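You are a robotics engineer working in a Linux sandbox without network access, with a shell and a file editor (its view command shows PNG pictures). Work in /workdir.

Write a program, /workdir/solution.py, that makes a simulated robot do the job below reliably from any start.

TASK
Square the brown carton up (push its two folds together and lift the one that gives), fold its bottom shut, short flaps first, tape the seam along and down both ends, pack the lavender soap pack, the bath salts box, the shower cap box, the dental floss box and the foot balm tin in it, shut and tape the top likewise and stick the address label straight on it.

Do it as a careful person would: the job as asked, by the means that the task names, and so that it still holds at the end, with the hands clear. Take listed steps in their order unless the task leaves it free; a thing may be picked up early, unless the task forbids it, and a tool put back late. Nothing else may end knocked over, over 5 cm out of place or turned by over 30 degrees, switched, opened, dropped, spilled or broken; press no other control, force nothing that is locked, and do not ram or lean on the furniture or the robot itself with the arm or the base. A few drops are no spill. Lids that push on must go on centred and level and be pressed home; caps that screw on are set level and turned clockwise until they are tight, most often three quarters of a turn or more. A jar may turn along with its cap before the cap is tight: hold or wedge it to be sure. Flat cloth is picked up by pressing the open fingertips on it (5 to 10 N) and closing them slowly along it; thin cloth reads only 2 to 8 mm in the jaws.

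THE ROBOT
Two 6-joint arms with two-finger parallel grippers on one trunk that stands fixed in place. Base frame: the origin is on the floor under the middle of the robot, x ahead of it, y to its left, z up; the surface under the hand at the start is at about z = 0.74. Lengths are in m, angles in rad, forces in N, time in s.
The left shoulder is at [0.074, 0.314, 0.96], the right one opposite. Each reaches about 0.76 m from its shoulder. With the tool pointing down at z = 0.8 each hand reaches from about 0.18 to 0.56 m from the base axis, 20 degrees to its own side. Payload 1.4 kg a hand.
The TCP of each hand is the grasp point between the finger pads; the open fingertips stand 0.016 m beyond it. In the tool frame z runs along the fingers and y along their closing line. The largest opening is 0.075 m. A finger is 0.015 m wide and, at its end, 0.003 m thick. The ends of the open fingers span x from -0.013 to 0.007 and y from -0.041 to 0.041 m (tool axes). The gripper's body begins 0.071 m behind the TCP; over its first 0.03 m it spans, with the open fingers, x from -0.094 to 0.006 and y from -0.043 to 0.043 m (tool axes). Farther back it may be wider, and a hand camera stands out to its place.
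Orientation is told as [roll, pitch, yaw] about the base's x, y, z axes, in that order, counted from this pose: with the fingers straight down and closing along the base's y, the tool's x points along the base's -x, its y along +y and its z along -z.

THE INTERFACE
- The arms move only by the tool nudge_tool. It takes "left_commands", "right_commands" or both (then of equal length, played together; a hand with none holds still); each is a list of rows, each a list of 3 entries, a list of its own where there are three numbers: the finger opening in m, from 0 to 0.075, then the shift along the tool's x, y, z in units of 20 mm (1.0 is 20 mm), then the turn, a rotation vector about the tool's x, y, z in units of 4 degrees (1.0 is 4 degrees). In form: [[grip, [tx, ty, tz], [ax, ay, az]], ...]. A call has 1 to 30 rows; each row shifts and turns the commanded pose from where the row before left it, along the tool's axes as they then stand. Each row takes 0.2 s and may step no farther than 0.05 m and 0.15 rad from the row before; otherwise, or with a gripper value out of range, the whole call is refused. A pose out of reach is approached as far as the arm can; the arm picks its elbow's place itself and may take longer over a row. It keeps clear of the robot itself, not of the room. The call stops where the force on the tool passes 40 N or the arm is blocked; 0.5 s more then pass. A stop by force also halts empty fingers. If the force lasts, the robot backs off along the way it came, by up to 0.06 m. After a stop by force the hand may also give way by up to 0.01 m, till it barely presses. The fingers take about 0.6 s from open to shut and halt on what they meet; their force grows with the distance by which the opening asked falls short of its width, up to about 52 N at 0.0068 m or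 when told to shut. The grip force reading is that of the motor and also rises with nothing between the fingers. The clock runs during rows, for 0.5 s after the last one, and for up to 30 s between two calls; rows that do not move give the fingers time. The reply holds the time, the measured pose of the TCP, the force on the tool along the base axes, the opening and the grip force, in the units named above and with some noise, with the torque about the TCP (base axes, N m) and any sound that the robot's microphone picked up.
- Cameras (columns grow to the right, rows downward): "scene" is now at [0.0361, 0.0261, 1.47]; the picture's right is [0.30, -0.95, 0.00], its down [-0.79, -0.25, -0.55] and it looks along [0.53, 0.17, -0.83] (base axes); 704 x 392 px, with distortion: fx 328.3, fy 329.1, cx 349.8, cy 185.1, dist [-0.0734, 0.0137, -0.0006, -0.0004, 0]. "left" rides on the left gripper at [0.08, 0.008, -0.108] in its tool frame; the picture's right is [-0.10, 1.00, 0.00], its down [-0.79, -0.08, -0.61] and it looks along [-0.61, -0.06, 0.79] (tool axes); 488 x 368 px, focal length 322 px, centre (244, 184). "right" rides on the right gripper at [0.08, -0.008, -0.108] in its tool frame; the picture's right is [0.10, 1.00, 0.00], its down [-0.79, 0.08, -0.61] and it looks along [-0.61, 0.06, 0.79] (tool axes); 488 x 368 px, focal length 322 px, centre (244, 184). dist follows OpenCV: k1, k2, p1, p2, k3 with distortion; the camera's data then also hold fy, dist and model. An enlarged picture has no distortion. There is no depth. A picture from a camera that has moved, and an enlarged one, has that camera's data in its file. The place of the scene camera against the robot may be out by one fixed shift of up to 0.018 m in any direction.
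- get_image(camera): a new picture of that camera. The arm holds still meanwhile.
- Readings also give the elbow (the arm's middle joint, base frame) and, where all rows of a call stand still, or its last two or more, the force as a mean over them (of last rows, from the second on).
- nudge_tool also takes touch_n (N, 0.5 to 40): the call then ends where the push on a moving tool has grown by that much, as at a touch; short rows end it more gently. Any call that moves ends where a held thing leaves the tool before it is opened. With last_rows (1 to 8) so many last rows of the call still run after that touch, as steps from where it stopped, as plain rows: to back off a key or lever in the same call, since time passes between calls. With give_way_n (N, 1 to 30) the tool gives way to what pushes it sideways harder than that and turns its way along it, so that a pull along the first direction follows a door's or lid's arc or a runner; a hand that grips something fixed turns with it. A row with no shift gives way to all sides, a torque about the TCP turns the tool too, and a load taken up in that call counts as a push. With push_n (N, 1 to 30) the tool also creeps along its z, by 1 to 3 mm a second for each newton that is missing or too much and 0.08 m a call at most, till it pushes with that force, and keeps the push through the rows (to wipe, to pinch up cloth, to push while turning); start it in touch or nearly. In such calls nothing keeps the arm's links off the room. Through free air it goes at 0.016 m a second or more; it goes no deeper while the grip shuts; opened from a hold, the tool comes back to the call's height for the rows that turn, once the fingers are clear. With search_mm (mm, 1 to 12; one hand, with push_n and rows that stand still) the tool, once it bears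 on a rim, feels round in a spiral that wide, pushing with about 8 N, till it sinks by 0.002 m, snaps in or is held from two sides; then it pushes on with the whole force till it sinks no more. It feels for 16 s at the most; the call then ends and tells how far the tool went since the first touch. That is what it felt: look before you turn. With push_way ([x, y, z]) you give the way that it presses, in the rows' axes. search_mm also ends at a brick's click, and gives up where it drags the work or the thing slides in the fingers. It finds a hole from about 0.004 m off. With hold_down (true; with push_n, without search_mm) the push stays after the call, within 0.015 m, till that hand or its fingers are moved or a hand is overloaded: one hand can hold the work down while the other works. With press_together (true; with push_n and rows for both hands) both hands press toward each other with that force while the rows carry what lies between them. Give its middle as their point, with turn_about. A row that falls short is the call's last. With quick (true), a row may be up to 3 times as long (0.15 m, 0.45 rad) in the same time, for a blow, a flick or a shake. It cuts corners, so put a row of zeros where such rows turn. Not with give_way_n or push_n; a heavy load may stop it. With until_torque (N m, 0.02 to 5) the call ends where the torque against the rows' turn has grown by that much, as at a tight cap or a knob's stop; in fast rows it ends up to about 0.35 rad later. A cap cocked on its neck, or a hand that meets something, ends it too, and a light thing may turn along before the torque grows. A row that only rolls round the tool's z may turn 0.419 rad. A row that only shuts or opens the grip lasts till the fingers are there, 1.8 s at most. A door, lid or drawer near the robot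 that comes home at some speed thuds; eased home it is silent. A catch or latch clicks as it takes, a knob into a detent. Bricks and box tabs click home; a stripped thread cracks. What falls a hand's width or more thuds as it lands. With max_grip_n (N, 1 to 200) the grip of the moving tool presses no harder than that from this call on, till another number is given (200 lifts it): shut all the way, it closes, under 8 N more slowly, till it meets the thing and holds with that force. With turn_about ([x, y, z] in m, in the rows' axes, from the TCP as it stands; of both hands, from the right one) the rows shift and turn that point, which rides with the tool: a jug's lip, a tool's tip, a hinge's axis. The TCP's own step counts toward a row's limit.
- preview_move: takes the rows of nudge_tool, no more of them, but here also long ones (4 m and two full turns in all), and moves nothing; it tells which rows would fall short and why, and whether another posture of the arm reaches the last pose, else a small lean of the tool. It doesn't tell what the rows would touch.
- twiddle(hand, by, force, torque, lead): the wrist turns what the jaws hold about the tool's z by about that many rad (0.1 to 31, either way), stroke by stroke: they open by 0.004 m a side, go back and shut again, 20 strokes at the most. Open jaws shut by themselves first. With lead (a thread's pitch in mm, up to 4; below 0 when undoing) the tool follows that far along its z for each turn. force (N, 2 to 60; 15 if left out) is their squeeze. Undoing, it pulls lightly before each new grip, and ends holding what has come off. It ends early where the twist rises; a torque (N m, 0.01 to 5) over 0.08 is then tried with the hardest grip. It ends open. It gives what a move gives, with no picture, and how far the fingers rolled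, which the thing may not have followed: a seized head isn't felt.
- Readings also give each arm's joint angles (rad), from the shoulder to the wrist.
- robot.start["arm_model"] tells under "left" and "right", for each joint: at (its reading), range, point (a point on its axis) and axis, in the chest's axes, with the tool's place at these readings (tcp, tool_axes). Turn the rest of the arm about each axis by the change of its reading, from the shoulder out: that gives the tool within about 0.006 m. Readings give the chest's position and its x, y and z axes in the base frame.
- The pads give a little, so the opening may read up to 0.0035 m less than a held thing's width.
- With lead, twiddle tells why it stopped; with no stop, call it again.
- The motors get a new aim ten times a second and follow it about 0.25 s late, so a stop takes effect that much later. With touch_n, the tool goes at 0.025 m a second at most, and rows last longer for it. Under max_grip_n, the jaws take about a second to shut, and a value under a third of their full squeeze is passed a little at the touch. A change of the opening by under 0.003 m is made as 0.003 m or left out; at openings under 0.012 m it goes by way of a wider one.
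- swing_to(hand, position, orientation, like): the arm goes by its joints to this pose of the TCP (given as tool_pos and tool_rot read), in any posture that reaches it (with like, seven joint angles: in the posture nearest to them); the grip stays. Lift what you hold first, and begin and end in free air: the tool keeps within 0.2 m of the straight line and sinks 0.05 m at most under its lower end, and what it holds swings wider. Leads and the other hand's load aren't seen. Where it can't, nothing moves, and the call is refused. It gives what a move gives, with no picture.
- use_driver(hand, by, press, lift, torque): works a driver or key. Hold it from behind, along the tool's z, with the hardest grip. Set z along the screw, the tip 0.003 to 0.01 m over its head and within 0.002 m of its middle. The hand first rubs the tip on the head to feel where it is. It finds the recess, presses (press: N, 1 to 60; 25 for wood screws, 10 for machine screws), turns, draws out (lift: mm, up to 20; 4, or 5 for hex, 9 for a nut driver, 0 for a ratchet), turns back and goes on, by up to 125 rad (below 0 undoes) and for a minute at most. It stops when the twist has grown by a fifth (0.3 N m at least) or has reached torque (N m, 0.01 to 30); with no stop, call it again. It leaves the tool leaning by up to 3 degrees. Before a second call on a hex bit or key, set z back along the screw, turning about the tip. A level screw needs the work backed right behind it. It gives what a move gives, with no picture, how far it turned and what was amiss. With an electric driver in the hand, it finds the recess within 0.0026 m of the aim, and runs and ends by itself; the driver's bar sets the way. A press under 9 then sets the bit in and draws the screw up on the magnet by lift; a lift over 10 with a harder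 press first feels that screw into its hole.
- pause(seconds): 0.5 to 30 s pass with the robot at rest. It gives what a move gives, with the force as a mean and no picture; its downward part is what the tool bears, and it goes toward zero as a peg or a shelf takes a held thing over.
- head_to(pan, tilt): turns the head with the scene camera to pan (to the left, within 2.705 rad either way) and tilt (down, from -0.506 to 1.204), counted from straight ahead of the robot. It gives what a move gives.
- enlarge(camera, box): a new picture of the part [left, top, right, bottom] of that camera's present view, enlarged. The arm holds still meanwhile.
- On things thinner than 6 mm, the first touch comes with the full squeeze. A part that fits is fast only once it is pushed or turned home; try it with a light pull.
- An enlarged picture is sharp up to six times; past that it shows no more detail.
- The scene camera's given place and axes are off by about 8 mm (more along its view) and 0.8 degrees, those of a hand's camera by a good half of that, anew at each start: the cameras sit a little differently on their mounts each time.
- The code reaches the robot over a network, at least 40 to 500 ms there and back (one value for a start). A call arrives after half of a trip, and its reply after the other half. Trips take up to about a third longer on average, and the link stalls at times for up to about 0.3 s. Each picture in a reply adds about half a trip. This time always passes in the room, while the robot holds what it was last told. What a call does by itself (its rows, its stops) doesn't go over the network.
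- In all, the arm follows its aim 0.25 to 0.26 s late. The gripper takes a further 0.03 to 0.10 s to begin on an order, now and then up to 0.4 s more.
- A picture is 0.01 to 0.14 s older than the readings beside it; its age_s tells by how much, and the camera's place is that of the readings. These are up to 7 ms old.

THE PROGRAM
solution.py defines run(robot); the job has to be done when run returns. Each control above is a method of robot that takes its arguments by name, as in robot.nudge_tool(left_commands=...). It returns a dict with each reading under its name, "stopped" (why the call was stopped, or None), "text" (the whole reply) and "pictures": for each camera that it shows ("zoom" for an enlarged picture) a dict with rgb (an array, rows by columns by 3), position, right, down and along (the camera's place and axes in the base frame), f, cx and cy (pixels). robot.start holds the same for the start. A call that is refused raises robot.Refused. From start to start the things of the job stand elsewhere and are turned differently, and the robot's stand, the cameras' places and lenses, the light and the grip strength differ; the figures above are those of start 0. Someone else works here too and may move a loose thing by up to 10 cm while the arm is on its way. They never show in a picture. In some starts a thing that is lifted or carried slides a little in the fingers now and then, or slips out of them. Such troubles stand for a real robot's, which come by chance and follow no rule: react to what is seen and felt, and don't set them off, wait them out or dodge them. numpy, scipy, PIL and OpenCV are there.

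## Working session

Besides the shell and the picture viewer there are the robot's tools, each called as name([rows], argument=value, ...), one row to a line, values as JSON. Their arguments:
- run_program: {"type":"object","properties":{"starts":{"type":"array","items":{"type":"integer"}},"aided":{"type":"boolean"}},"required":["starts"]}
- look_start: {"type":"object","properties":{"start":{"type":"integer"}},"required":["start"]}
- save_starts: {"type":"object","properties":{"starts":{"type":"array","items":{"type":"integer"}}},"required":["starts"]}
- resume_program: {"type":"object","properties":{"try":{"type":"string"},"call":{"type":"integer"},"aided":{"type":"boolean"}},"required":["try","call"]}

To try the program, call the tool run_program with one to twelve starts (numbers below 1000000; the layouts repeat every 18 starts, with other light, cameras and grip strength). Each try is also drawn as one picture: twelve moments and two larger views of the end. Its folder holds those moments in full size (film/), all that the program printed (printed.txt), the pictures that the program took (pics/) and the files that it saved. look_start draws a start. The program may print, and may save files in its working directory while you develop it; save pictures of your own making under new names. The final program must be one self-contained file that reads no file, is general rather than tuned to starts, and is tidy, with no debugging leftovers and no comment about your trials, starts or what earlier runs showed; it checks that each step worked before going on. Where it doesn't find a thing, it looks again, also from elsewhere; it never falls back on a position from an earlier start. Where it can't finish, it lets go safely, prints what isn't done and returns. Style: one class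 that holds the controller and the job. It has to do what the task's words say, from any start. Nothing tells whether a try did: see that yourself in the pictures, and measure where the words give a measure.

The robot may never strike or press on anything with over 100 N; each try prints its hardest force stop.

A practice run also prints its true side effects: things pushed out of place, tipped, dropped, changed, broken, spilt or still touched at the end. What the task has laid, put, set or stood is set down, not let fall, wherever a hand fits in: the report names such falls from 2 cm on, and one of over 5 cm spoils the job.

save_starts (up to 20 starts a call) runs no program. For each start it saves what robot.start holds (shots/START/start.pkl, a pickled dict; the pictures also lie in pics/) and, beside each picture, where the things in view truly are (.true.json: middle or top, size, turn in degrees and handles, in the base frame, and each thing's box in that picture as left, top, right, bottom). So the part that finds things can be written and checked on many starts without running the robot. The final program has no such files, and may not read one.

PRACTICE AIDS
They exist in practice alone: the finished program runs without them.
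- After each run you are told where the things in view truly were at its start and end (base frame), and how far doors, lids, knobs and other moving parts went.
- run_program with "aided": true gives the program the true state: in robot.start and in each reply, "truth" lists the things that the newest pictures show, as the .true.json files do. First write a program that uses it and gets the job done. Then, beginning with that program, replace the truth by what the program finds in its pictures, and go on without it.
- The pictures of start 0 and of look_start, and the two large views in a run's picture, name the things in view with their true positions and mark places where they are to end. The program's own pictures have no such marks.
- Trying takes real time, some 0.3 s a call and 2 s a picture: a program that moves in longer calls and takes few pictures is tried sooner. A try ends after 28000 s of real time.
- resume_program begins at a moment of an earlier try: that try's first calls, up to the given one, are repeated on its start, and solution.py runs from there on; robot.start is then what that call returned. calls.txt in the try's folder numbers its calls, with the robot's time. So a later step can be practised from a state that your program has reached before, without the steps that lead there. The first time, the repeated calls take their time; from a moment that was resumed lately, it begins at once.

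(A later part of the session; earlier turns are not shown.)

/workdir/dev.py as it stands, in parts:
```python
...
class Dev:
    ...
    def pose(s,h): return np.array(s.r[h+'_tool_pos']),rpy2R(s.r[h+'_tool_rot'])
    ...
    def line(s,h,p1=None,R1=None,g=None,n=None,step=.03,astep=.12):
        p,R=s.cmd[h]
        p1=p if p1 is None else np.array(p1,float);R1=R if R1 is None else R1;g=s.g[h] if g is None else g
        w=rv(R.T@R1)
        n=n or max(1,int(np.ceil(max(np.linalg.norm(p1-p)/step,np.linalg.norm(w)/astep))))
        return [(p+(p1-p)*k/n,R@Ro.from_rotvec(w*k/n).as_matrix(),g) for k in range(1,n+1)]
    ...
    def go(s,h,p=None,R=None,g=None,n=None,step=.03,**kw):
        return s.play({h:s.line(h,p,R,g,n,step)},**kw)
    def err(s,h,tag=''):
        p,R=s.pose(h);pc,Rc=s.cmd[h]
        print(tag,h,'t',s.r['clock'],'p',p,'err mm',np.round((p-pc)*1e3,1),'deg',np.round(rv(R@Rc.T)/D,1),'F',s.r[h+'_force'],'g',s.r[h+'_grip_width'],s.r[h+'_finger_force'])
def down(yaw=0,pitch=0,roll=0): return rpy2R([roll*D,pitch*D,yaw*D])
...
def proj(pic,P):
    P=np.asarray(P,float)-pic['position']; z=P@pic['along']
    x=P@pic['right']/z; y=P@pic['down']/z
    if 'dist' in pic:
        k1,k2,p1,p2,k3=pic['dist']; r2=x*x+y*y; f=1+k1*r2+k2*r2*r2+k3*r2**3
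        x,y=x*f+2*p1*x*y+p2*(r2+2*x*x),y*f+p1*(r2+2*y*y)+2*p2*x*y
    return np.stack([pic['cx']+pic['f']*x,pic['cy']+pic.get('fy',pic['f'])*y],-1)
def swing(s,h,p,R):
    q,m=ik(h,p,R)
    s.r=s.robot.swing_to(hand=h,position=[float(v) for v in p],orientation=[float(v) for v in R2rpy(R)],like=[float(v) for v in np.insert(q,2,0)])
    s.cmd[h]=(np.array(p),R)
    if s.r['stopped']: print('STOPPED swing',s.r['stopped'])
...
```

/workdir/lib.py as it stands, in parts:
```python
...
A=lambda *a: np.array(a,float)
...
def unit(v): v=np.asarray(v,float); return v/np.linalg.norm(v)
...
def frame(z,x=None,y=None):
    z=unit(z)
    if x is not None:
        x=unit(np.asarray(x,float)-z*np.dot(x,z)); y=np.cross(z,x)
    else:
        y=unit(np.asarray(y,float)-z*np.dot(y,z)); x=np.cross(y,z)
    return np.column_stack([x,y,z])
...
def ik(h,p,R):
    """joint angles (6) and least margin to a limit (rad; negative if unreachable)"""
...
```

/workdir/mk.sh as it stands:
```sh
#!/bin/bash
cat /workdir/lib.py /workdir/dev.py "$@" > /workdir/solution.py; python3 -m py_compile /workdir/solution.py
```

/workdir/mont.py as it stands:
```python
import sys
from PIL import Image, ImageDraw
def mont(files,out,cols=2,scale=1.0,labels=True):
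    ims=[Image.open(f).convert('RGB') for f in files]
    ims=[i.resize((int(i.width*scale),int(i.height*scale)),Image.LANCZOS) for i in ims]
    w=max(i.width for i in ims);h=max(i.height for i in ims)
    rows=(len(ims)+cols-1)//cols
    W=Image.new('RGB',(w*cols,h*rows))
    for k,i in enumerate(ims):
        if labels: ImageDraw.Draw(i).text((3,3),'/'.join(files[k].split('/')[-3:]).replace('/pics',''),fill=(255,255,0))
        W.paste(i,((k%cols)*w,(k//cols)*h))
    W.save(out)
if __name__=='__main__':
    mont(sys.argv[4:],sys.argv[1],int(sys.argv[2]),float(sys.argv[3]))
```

run_program(starts=[1], aided=true)

```text
start 1: the program ran to its end; ended at 22 s after 19 calls; force stops 0; side effects: none; picture: runs/005_start1/film.png
truly, at the start (base frame, m): brown carton middle [0.517, -0.131, 0.742], turned -85.0 degrees; lavender soap pack middle [0.289, 0.158, 0.754], turned -56.0 degrees; brown carton inside top [0.473, -0.135, 0.818], turned -85.0 degrees; bath salts box middle [0.363, 0.059, 0.759], turned -101.0 degrees; shower cap box middle [0.474, 0.295, 0.751], turned 76.0 degrees; dental floss box middle [0.406, 0.175, 0.75], turned 119.0 degrees; foot balm tin middle [0.486, 0.14, 0.752], turned 167.0 degrees; address label middle [0.692, -0.28, 0.815], turned -90.0 degrees; brown carton left bottom flap middle [0.429, -0.103, 0.748], turned to 0.0 degrees (shut 90.0, open 0.0); brown carton right bottom flap middle [0.448, -0.323, 0.744], turned to -0.0 degrees (shut 90.0, open 0.0); brown carton front bottom flap middle [0.428, -0.139, 0.742], turned to 0.0 degrees (shut 90.0, open 0.0); brown carton back bottom flap middle [0.441, -0.288, 0.751], turned to 0.0 degrees (shut 90.0, open 0.0); brown carton left wall middle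 [0.514, -0.096, 0.748], turned to 2.0 degrees (shut 90.0, open 0.0); blue tape gun middle [0.556, -0.496, 0.769], turned 14.0 degrees; brown carton left top flap middle [0.599, -0.089, 0.748], turned to 0.0 degrees (shut 90.0, open 0.0); brown carton back wall middle [0.53, -0.281, 0.751], turned to 178.0 degrees (shut 90.0, open 0.0)
truly, at the end (base frame, m): brown carton middle [0.517, -0.131, 0.742], turned -85.0 degrees; lavender soap pack middle [0.289, 0.158, 0.754], turned -56.0 degrees; brown carton inside top [0.473, -0.135, 0.818], turned -85.0 degrees; bath salts box middle [0.363, 0.059, 0.759], turned -101.0 degrees; shower cap box middle [0.474, 0.295, 0.751], turned 76.0 degrees; dental floss box middle [0.406, 0.175, 0.75], turned 119.0 degrees; foot balm tin middle [0.486, 0.14, 0.752], turned 167.0 degrees; address label middle [0.692, -0.28, 0.815], turned -90.0 degrees; brown carton left bottom flap middle [0.429, -0.103, 0.748], turned to 0.0 degrees (shut 90.0, open 0.0); brown carton right bottom flap middle [0.448, -0.323, 0.744], turned to -0.0 degrees (shut 90.0, open 0.0); brown carton back bottom flap middle [0.441, -0.288, 0.751], turned to 0.0 degrees (shut 90.0, open 0.0); brown carton front bottom flap middle [0.428, -0.139, 0.742], turned to 0.0 degrees (shut 90.0, open 0.0); brown carton left wall middle [0.514, -0.096, 0.748], turned to 2.0 degrees (shut 90.0, open 0.0); blue tape gun middle [0.556, -0.496, 0.769], turned 14.0 degrees; brown carton right wall middle [0.533, -0.316, 0.744], turned to 2.0 degrees (shut 90.0, open 0.0); brown carton back wall middle [0.53, -0.281, 0.751], turned to 178.0 degrees (shut 90.0, open 0.0)
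truly, parts that move: brown carton left bottom flap turns from 90 (shut) to 0 (open) degrees: 0 at the start, 0 to 0 on the way, 0 at the end; brown carton right bottom flap turns from 90 (shut) to 0 (open) degrees: -0 at the start, -0 to -0 on the way, -0 at the end; brown carton front bottom flap turns from 90 (shut) to 0 (open) degrees: 0 at the start, 0 to 0 on the way, 0 at the end; brown carton back bottom flap turns from 90 (shut) to 0 (open) degrees: 0 at the start, 0 to 0 on the way, 0 at the end; brown carton left wall turns from 90 (shut) to 0 (open) degrees: 2 at the start, 2 to 2 on the way, 2 at the end; brown carton left top flap turns from 90 (shut) to 0 (open) degrees: 0 at the start, 0 to 0 on the way, 0 at the end; brown carton back wall turns from 90 (shut) to 0 (open) degrees: 178 at the start, 178 to 178 on the way, 178 at the end; brown carton back top flap turns from 90 (shut) to 0 (open) degrees: 0 at the start, 0 to 0 on the way, 0 at the end
-15 55 0.9402090601826205 [ 0.54   -0.4323  0.9132] [-35.9597   8.206   49.4855]
 right t 1.3 p [ 0.5393 -0.4279  0.9148] err mm [-0.7  4.4  1.6] deg [ 0.5 -0.3  0.4] F [-5.0, 0.4, -1.2] g 0.075 0.1
-60 60 0.6167495359689039 [ 0.5806 -0.4698  0.8873] [  19.7231    0.2045 -104.2153]
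 right t 3.9 p [ 0.5814 -0.4687  0.8922] err mm [0.8 1.1 4.9] deg [-0.8 -0.5  0.3] F [-6.4, 3.4, -1.8] g 0.075 0.1
-80 75 0.30833785960616766 [ 0.6064 -0.4259  0.8769] [-3.0092 36.1742 97.217 ]
 right t 6.6 p [ 0.6073 -0.4262  0.8824] err mm [ 0.9 -0.3  5.5] deg [ 0.4 -0.9 -0.2] F [-5.9, -0.3, 0.2] g 0.075 0.0
30 60 0.5888162243322927 [ 0.564  -0.4918  0.9034] [-21.7206  -1.9743  68.4604]
 right t 8.5 p [ 0.5642 -0.4972  0.9014] err mm [ 0.2 -5.4 -2. ] deg [-0.3  0.4 -0.3] F [6.7, -2.7, 1.1] g 0.075 0.1
50 75 0.2782451269944999 [ 0.5952 -0.479   0.8924] [-12.0979   9.5705  88.094 ]
 right t 10.4 p [ 0.5947 -0.4798  0.898 ] err mm [-0.5 -0.8  5.6] deg [ 0.6 -0.8 -0.6] F [-10.2, 2.8, -2.5] g 0.075 0.1
-50 40 1.0160705961507563 [ 0.5514 -0.4339  0.8843] [ 24.8206 -21.2583 -83.6187]
 right t 13.1 p [ 0.5512 -0.4307  0.877 ] err mm [-0.2  3.2 -7.3] deg [0.3 1.3 0.5] F [5.4, -0.9, 0.1] g 0.075 0.0
-20 75 0.4940216790950882 [ 0.5981 -0.4465  0.8539] [-18.1807  24.1679  78.281 ]
 right t 15.6 p [ 0.5982 -0.4482  0.8589] err mm [ 0.1 -1.7  5. ] deg [ 0.4 -1.  -0.3] F [-8.7, 0.2, -0.2] g 0.075 0.0
```

```bash
cd /workdir; d=$(ls -d runs/*start1 | tail -1); ls $d/pics/*.png; python3 mont.py v/a.png 3 0.85 $d/pics/*zoom.png
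```

```text
runs/005_start1/pics/000_left.png
runs/005_start1/pics/000_right.png
runs/005_start1/pics/000_scene.png
runs/005_start1/pics/002_zoom.png
runs/005_start1/pics/004_zoom.png
runs/005_start1/pics/007_zoom.png
runs/005_start1/pics/009_zoom.png
runs/005_start1/pics/011_zoom.png
runs/005_start1/pics/014_zoom.png
runs/005_start1/pics/016_zoom.png
runs/005_start1/pics/020_scene.png
runs/005_start1/pics/021_zoom.png
runs/005_start1/pics/022_zoom.png
```

View /workdir/v/a.png

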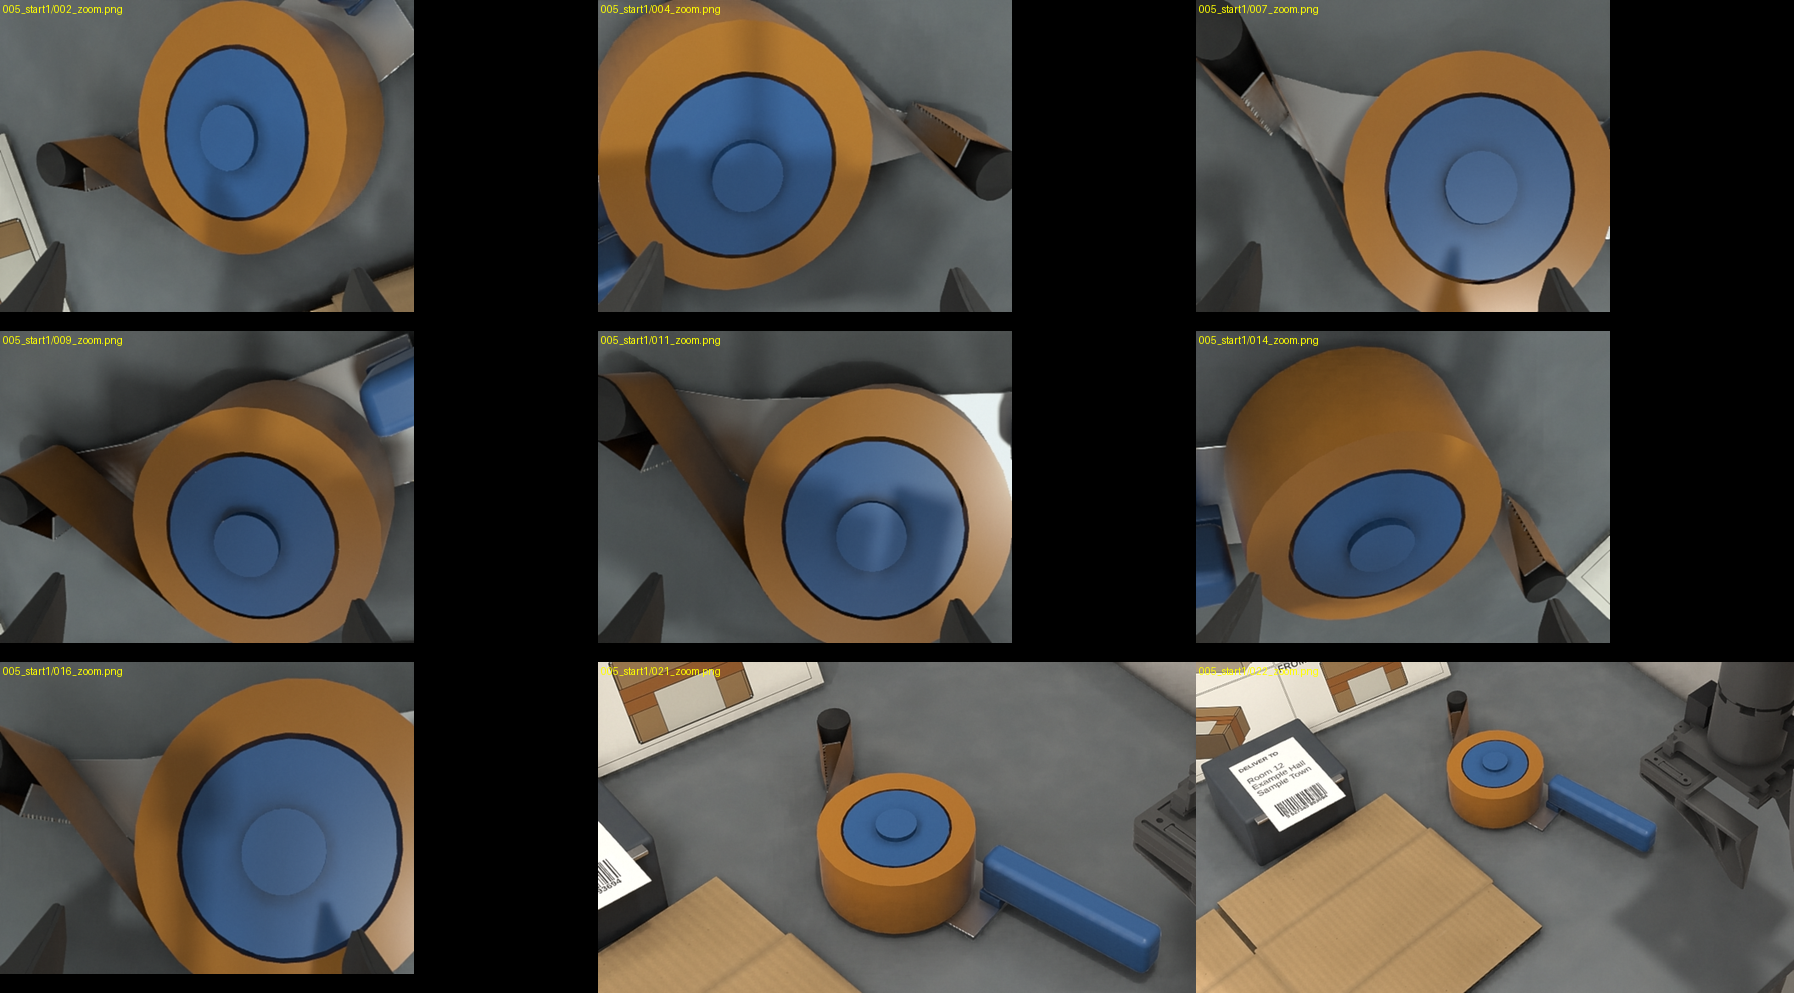

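```bash
cd /workdir; cat > vis.py <<'E'
import sys,glob,os
exec(open('/workdir/lib.py').read());exec(open('/workdir/dev.py').read())
from PIL import Image
def load(f):
    p=json.load(open(f.replace('.png','.json')))
    p={k:(np.array(v) if isinstance(v,list) else v) for k,v in p.items()}
    p['rgb']=np.array(Image.open(f).convert('RGB'));return p
def rectify(pic,o,ex,ey,xr,yr,res=.0005,grid=.01):
    xs=np.arange(xr[0],xr[1],res);ys=np.arange(yr[1],yr[0],-res)
    P=np.array(o)+xs[None,:,None]*np.array(ex)+ys[:,None,None]*np.array(ey)
    u=proj(pic,P).astype(np.float32)
    im=cv2.remap(pic['rgb'],u[...,0]-.5,u[...,1]-.5,cv2.INTER_LINEAR)
    if grid:
        for x in np.arange(np.ceil(xr[0]/grid),xr[1]/grid):
            c=int(round((x*grid-xr[0])/res))
            for y in np.arange(np.ceil(yr[0]/grid),yr[1]/grid):
                r=int(round((yr[1]-y*grid)/res))
                cv2.circle(im,(c,r),2 if (x%5==0 and y%5==0) else 0,(255,255,0) if x or y else (255,0,0),-1)
            if x%5==0: cv2.putText(im,str(int(round(x*grid*1000))),(c,10),0,.35,(0,255,0))
        for y in np.arange(np.ceil(yr[0]/grid),yr[1]/grid):
            if y%5==0: cv2.putText(im,str(int(round(y*grid*1000))),(0,int((yr[1]-y*grid)/res)),0,.35,(0,255,0))
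    return im
def ray(pic,u):
    return unit(pic['along']+(u[0]-pic['cx'])/pic['f']*pic['right']+(u[1]-pic['cy'])/pic['f']*pic['down'])
def onz(pic,u,z):
    d=ray(pic,u);return pic['position']+d*(z-pic['position'][2])/d[2]
E
python3 - <<'E'
exec(open('/workdir/vis.py').read())
a=14*D;ex=A(np.cos(a),np.sin(a),0);ey=np.cross(Z,ex)
rows=[]
for f,zs in [('022',(.795,.742,.783)),('021',(.795,.742,.783))]:
    p=load(f'runs/005_start1/pics/{f}_zoom.png')
    rows.append(np.hstack([rectify(p,(.556,-.496,z),ex,ey,(-.18,.18),(-.09,.09),.0006) for z in zs]))
for fs in [('007','011','004')]:
  for z in (.795,.742):
    rows.append(np.hstack([rectify(load(f'runs/005_start1/pics/{f}_zoom.png'),(.556,-.496,z),ex,ey,(-.06,.18),(-.08,.09),.0004) for f in fs]))
w=min(r.shape[1] for r in rows)
Image.fromarray(np.vstack([r[:,:w] for r in rows])).save('v/a.png')
E
python3 mont.py v/b.png 2 1.6 runs/005_start1/pics/0{04,07,11,14}_zoom.png
```

```text
(no output)
```

View /workdir/v/a.png

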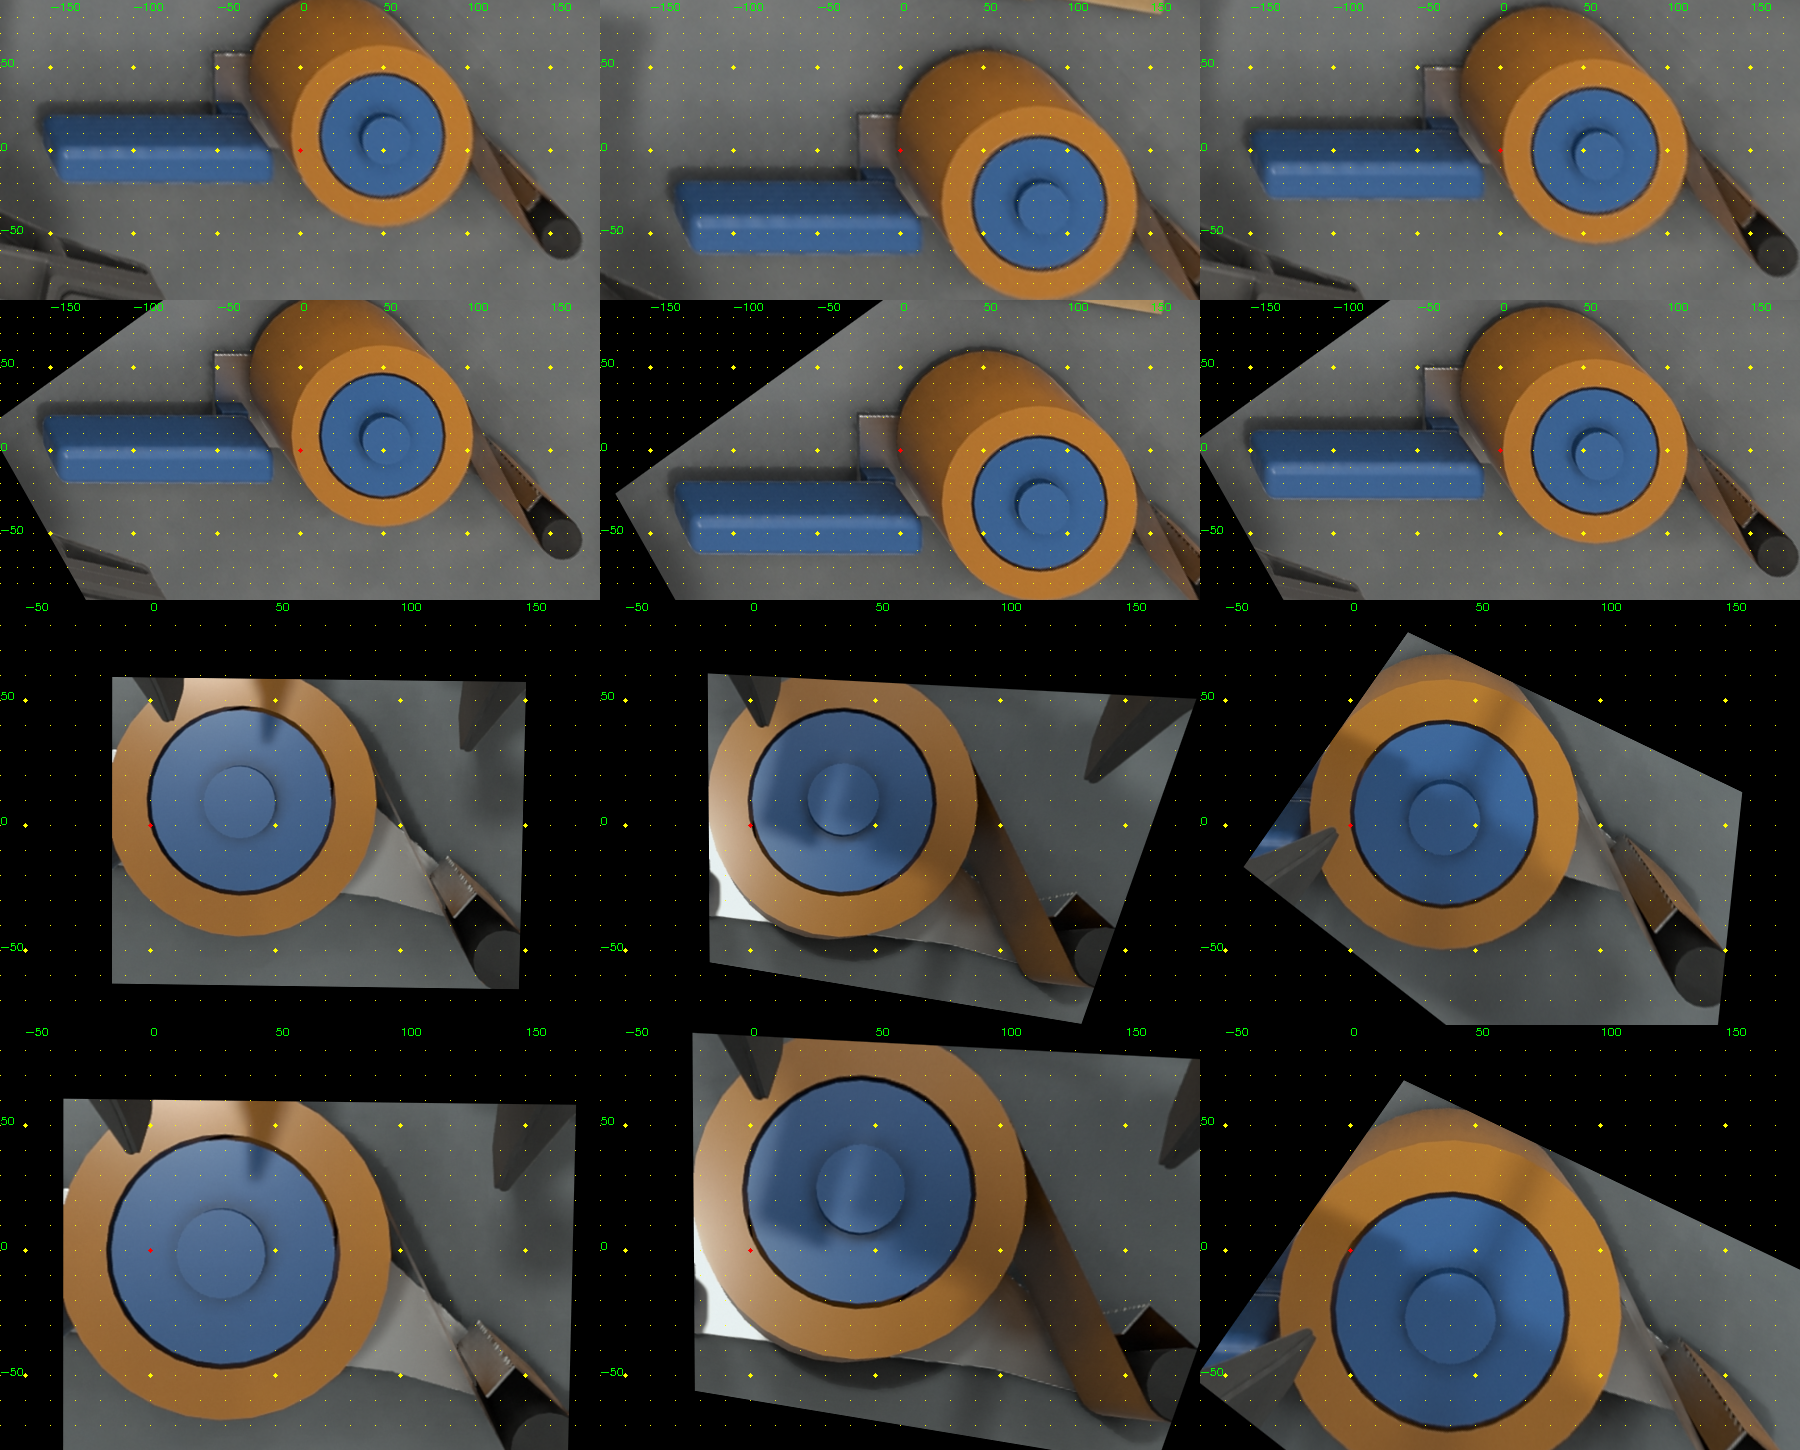

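```bash
cd /workdir; python3 - <<'E'
exec(open('/workdir/vis.py').read())
ims=[]
for s in range(18):
    p=load(f'shots/{s}/pics/000_scene.png')
    im=rectify(p,(0,0,.74),-Y,X,(-.75,.9),(-.1,1.1),.0036,grid=0)
    f=lambda x,y:(int((-y+.75)/.0036),int((1.1-x)/.0036))
    for x in np.arange(0,1.01,.1):
        for y in np.arange(-.8,.71,.1): cv2.circle(im,f(x,y),2 if abs(y)<.01 and round(x*10)%5==0 else 0,(255,255,0),-1)
    for y in(.3,-.3): cv2.circle(im,f(.06,y),4,(255,0,0),-1)
    cv2.putText(im,str(s),(5,25),0,.9,(0,255,0),2)
    ims.append(im)
ims+= [ims[0]*0]*2
Image.fromarray(np.vstack([np.hstack(ims[i:i+4]) for i in range(0,20,4)])).save('v/a.png')
E
```

```text
(no output)
```

View /workdir/v/a.png

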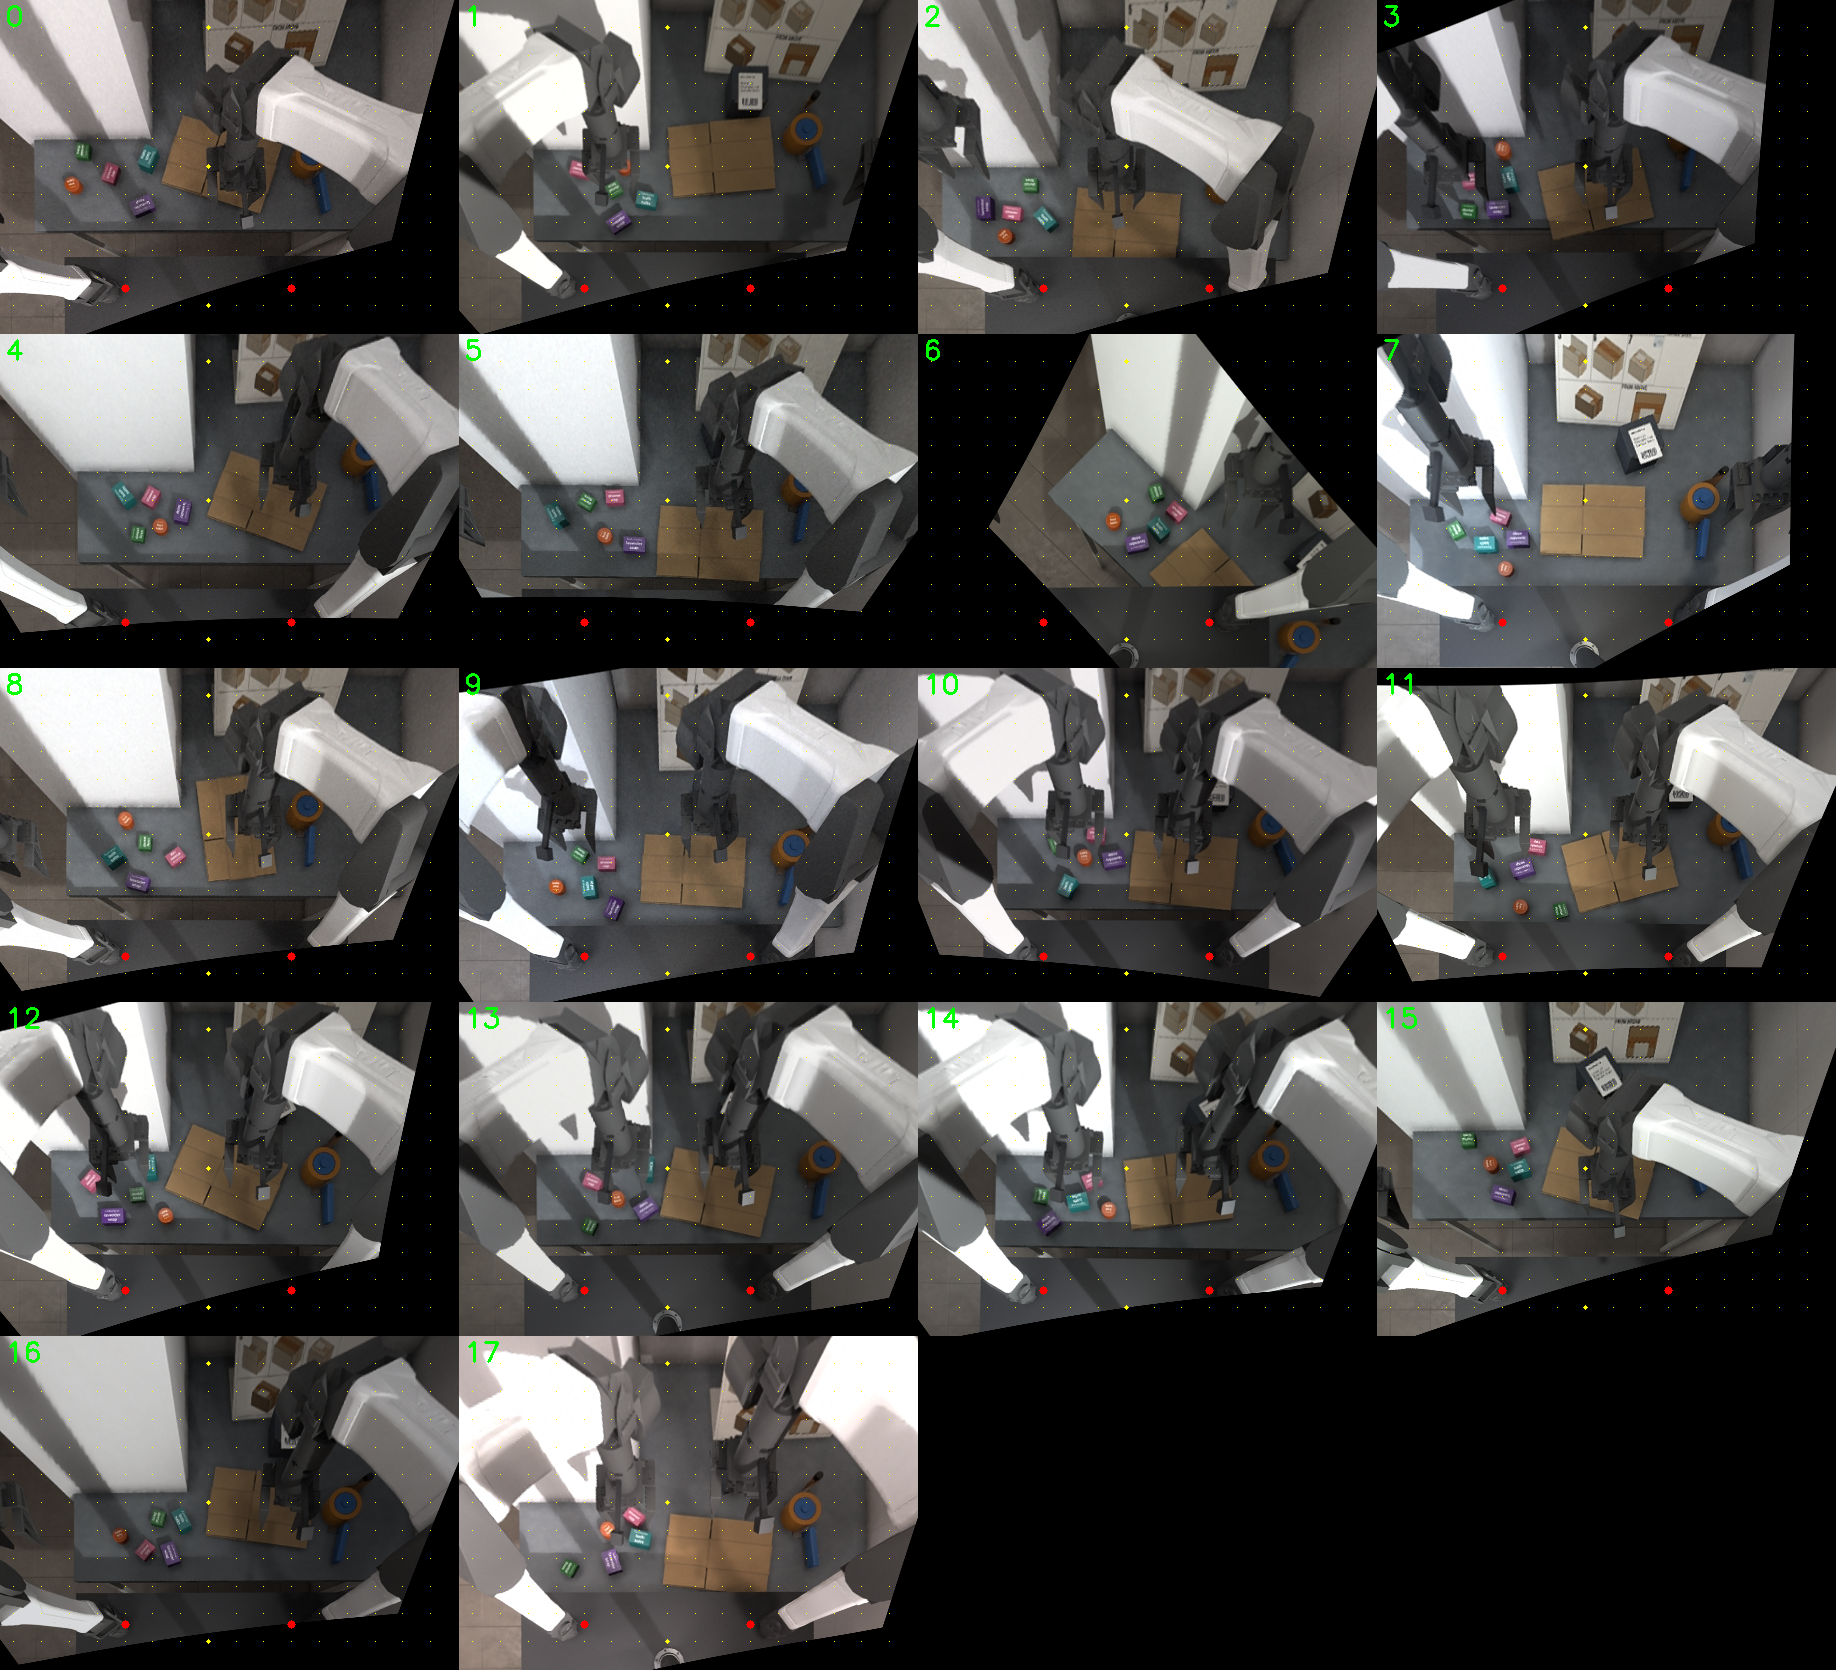

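```bash
cd /workdir; cat >> dev.py <<'E'
def truth(s,name):
    for t in s.r.get('truth',[]):
        if t['name']==name: return t
def angles(s):
    out=[]
    for t in s.r.get('truth',[]):
        if 'now' in t: out.append(''.join(w[0] for w in t['name'].split()[2:]).upper()+'=%d'%t['now'])
        if t['name']=='brown carton': out.append(f"C{t['centre']} yaw{t['yaw']} tilt{t['tilt']}")
    return ' '.join(sorted(out))
def snap(s,P=None,w=150):
    if P is None: return s.robot.get_image(camera='scene')
    pic=dict(s.scene)
    u=proj(pic,P); h=w*392/704
    u=np.clip(u,[w,h],[704-w,392-h])
    s.r=s.robot.enlarge(camera='scene',box=[int(u[0]-w),int(u[1]-h),int(u[0]+w),int(u[1]+h)])
    return s.r
def head(s,P):
    d=np.array(P)-A(0.03,0,1.47)
    s.robot.head_to(pan=float(np.arctan2(d[1],d[0])),tilt=float(min(1.2,np.arctan2(-d[2],np.hypot(d[0],d[1])))))
    s.r=s.robot.get_image(camera='scene'); s.scene=s.r['pictures']['scene']
Dev.truth=truth;Dev.angles=angles;Dev.snap=snap;Dev.head=head
def check(h,path):
    m=min(ik(h,p,R)[1] for p,R,g in path)
    if m<0.02: print('LOW MARGIN',h,round(m,3))
_play=Dev.play
def play(s,paths,**kw):
    for h,v in paths.items(): check(h,v)
    return _play(s,paths,**kw)
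Dev.play=play
E
cat > e.py <<'E'
def run(robot):
    s=Dev(robot)
    C=A(.39,-.009,.74);a=-94*D;u=A(np.cos(a),np.sin(a),0);v=np.cross(Z,u)
    s.head(C+u*.03+Z*.05)
    h='right'
    s.g={'left':0,'right':0}
    s.swing(h,A(.26,-.33,.80),down())
    s.go(h,A(.26,-.33,.77));s.err(h)
    for z in (.76,.755,.75,.745,.74,.735,.73):
        s.go(h,A(.26,-.33,z));s.err(h,z)
    s.go(h,n=1);s.err(h,'zero')
    s.go(h,A(.26,-.33,.735));s.err(h,'up5')
    s.go(h,A(.26,-.33,.78));s.err(h,'up')
    r=s.go(h,A(.26,-.33,.73),touch_n=5);s.err(h,'touch');print(r['text'])
    s.cmd[h]=s.pose(h)
    s.go(h,s.cmd[h][0]+Z*.05);s.err(h,'up')
    # squaring
    def tool(sg,tilt):  # fingers point toward the carton
        z=-Z*np.cos(tilt*D)+sg*u*np.sin(tilt*D)
        return frame(z,y=-sg*v*1.0) if False else frame(z,x=-v)
    RL=tool(1,40);RR=tool(-1,40)
    tip=lambda P,R:P-R[:,2]*.016
    s.swing('left',tip(C-u*.135+Z*.08,RL),RL)
    s.swing('right',tip(C+u*.285+Z*.08,RR),RR)
    s.play({'left':s.line('left',tip(C-u*.125+Z*.0,RL),step=.01),'right':s.line('right',tip(C+u*.275+Z*.0,RR),step=.01)})
    s.err('left');s.err('right');s.snap(C+u*.05+Z*.05,200)
    s.play({'left':s.line('left',tip(C-u*.105+Z*.0,RL),step=.005),'right':s.line('right',tip(C+u*.25+Z*.0,RR),step=.005)})
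    s.err('left');s.err('right');s.snap(C+u*.05+Z*.05,200);print(s.angles())
    robot.get_image(camera='right');robot.get_image(camera='left')
    th=0
    for t1 in (10,25,50,90):
        path=[]
        for t in np.arange(th+2.5,t1+.1,2.5):
            r=np.interp(t,[0,25,90],[.14,.135,.125])
            path.append((tip(C+u*(.11+r*np.cos(t*D))+Z*r*np.sin(t*D),RR),RR,0))
        th=t1
        s.play({'right':path})
        s.err('left');s.err('right');s.snap(C+u*.05+Z*.05,200);print(t1,s.angles())
    s.go('right',s.cmd['right'][0]+u*.12,step=.01)
    s.snap(C+u*.05+Z*.05,200);print(s.angles())
    robot.pause(seconds=5);s.snap(C+u*.05+Z*.05,200);print(s.angles())
E
./mk.sh e.py
cat > show.sh <<'E'
#!/bin/bash
# show.sh cols scale [glob] [run]
cd /workdir; d=${4:-$(ls -d runs/* | sort -V | tail -1)}; echo $d
python3 mont.py v/a.png $1 $2 $(ls $d/pics/${3:-*}.png | grep -v '/000_' | sort -V)
E
chmod +x show.sh
```

```text
(no output)
```

run_program(starts=[9], aided=true)

```text
start 9: the program ran to its end; ended at 47 s after 36 calls; force stops 0; side effects: none; picture: runs/006_start9/film.png
truly, at the start (base frame, m): brown carton middle [0.39, -0.009, 0.742], turned -94.0 degrees; lavender soap pack middle [0.247, 0.201, 0.754], turned -23.0 degrees; brown carton inside top [0.345, -0.005, 0.818], turned -94.0 degrees; bath salts box middle [0.32, 0.286, 0.759], turned 7.0 degrees; shower cap box middle [0.41, 0.227, 0.751], turned -90.0 degrees; dental floss box middle [0.445, 0.325, 0.75], turned 57.0 degrees; foot balm tin middle [0.326, 0.407, 0.752], turned 90.0 degrees; address label middle [0.591, -0.138, 0.815], turned -92.0 degrees; brown carton back bottom flap middle [0.291, -0.152, 0.751], turned to 0.0 degrees (shut 90.0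, open 0.0); brown carton back wall middle [0.379, -0.158, 0.751], turned to 178.0 degrees (shut 90.0, open 0.0); brown carton front bottom flap middle [0.301, -0.002, 0.742], turned to 0.0 degrees (shut 90.0, open 0.0); brown carton left bottom flap middle [0.308, 0.032, 0.748], turned to 0.0 degrees (shut 90.0, open 0.0); brown carton left wall middle [0.392, 0.027, 0.748], turned to 2.0 degrees (shut 90.0, open 0.0); brown carton back top flap middle [0.468, -0.164, 0.751], turned to 0.0 degrees (shut 90.0, open 0.0); brown carton front top flap middle [0.478, -0.015, 0.742], turned to 0.0 degrees (shut 90.0, open 0.0); brown carton left top flap middle [0.477, 0.021, 0.748], turned to 0.0 degrees (shut 90.0, open 0.0)
truly, at the end (base frame, m): brown carton middle [0.39, -0.009, 0.742], turned -94.0 degrees; lavender soap pack middle [0.247, 0.201, 0.754], turned -23.0 degrees; brown carton inside top [0.345, -0.005, 0.818], turned -94.0 degrees; bath salts box middle [0.32, 0.286, 0.759], turned 7.0 degrees; shower cap box middle [0.41, 0.227, 0.751], turned -90.0 degrees; dental floss box middle [0.445, 0.325, 0.75], turned 57.0 degrees; foot balm tin middle [0.326, 0.407, 0.752], turned 90.0 degrees; address label middle [0.591, -0.138, 0.815], turned -92.0 degrees; brown carton right wall middle [0.377, -0.193, 0.744], turned to 2.0 degrees (shut 90.0, open 0.0); brown carton back wall middle [0.379, -0.158, 0.751], turned to 178.0 degrees (shut 90.0, open 0.0); brown carton left wall middle [0.392, 0.027, 0.748], turned to 2.0 degrees (shut 90.0, open 0.0); brown carton left bottom flap middle [0.308, 0.032, 0.748], turned to 0.0 degrees (shut 90.0, open 0.0); brown carton right top flap middle [0.462, -0.199, 0.744], turned to -0.0 degrees (shut 90.0, open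 0.0); brown carton back top flap middle [0.468, -0.164, 0.751], turned to 0.0 degrees (shut 90.0, open 0.0); brown carton back bottom flap middle [0.291, -0.152, 0.751], turned to 0.0 degrees (shut 90.0, open 0.0); brown carton left top flap middle [0.477, 0.021, 0.748], turned to 0.0 degrees (shut 90.0, open 0.0)
truly, parts that move: brown carton back bottom flap turns from 90 (shut) to 0 (open) degrees: 0 at the start, 0 to 0 on the way, 0 at the end; brown carton back wall turns from 90 (shut) to 0 (open) degrees: 178 at the start, 178 to 178 on the way, 178 at the end; brown carton front bottom flap turns from 90 (shut) to 0 (open) degrees: 0 at the start, 0 to 0 on the way, 0 at the end; brown carton left bottom flap turns from 90 (shut) to 0 (open) degrees: 0 at the start, 0 to 0 on the way, 0 at the end; brown carton left wall turns from 90 (shut) to 0 (open) degrees: 2 at the start, 2 to 2 on the way, 2 at the end; brown carton back top flap turns from 90 (shut) to 0 (open) degrees: 0 at the start, 0 to 0 on the way, 0 at the end; brown carton front top flap turns from 90 (shut) to 0 (open) degrees: 0 at the start, 0 to 0 on the way, 0 at the end; brown carton left top flap turns from 90 (shut) to 0 (open) degrees: 0 at the start, 0 to 0 on the way, 0 at the end
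ight hand): the force on the tool changed by as much as was asked; the commanded pose now lies on the row's line, as far along as the tool got
up right t 17.9 p [ 0.2561 -0.3306  0.8018] err mm [-6.3  0.2 -4.7] deg [ 0.1  1.1 -0.2] F [0.1, 0.6, -3.6] g 0.0 33.1
STOPPED swing stopped (left hand): the arm was blocked (forearm on something outside); the commanded pose is now the measured one
STOPPED stopped in row 4 (left hand): the arm was blocked; the commanded pose is now the measured one
 left t 22.0 p [0.3771 0.1867 0.9114] err mm [-22.3  60.7 159.1] deg [22.1 -4.   2.1] F [0.7, -1.3, -0.4] g 0.0 36.0
 right t 22.0 p [ 0.3696 -0.3021  0.8137] err mm [-0.5 -8.5 61.4] deg [-0.8  0.2  0.5] F [2.1, -1.4, -0.8] g 0.0 32.4
 left t 24.3 p [0.3778 0.1689 0.9094] err mm [-20.2  62.9 157.1] deg [21.7 -4.7  2.1] F [-0.3, 0.9, 1.9] g 0.0 35.3
 right t 24.3 p [ 0.3709 -0.2802  0.8131] err mm [ -0.9 -11.5  60.8] deg [-1.2  0.6  0.6] F [4.1, -1.6, -1.0] g 0.0 33.1
BBF=0 BTF=0 BW=178 C[0.39, -0.009, 0.742] yaw-94.0 tilt0 FBF=0 LBF=0 LTF=0 LW=2
 left t 26.9 p [0.3776 0.1689 0.9092] err mm [-20.4  62.9 156.9] deg [21.7 -4.7  2.1] F [-0.1, 0.6, 1.4] g 0.0 35.1
 right t 26.9 p [ 0.3703 -0.2762  0.8338] err mm [ -1.8 -11.6  57.6] deg [-1.3  0.3  0.6] F [4.2, -1.5, -2.9] g 0.0 33.1
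10 BBF=0 BTF=0 BW=178 C[0.39, -0.009, 0.742] yaw-94.0 tilt0 LBF=0 LW=2 RTF=0 RW=2
 left t 29.3 p [0.3775 0.1688 0.9091] err mm [-20.5  62.8 156.8] deg [21.7 -4.6  2. ] F [0.3, 0.9, 1.3] g 0.0 35.7
 right t 29.3 p [ 0.3708 -0.2617  0.8647] err mm [ -2.3 -10.7  55.4] deg [-1.5  0.3  0.6] F [0.2, -0.2, -1.6] g 0.0 32.7
25 BBF=0 BTF=0 BW=178 C[0.39, -0.009, 0.742] yaw-94.0 tilt0 LBF=0 LW=2 RTF=0 RW=2
 left t 32.3 p [0.3772 0.1687 0.9092] err mm [-20.8  62.7 156.9] deg [21.7 -4.6  2. ] F [-0.2, 0.5, 1.5] g 0.0 35.6
 right t 32.3 p [ 0.3741 -0.2245  0.9074] err mm [ -1.6 -11.4  54.7] deg [-1.8  0.4  0.5] F [0.0, -0.9, -1.3] g 0.0 32.8
50 BBF=0 BTF=0 BW=178 C[0.39, -0.009, 0.742] yaw-94.0 tilt0 LBF=0 LTF=0 LW=2 RTF=0 RW=2
 left t 36.6 p [0.377  0.1686 0.909 ] err mm [-21.   62.6 156.7] deg [21.7 -4.6  2. ] F [0.2, -0.3, 1.0] g 0.0 35.5
 right t 36.6 p [ 0.3768 -0.1376  0.9339] err mm [-4.8 -8.6 56.6] deg [-0.9  1.3  0.5] F [0.5, -0.3, -0.8] g 0.0 32.9
90 BBF=0 BTF=0 BW=178 C[0.39, -0.009, 0.742] yaw-94.0 tilt0 LBF=0 LTF=0 LW=2 RTF=0 RW=2
BBF=0 BTF=0 BW=178 C[0.39, -0.009, 0.742] yaw-94.0 tilt0 LBF=0 LTF=0 LW=2 RTF=0 RW=2
BBF=0 BTF=0 BW=178 C[0.39, -0.009, 0.742] yaw-94.0 tilt0 LBF=0 LTF=0 LW=2 RTF=0 RW=2
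```

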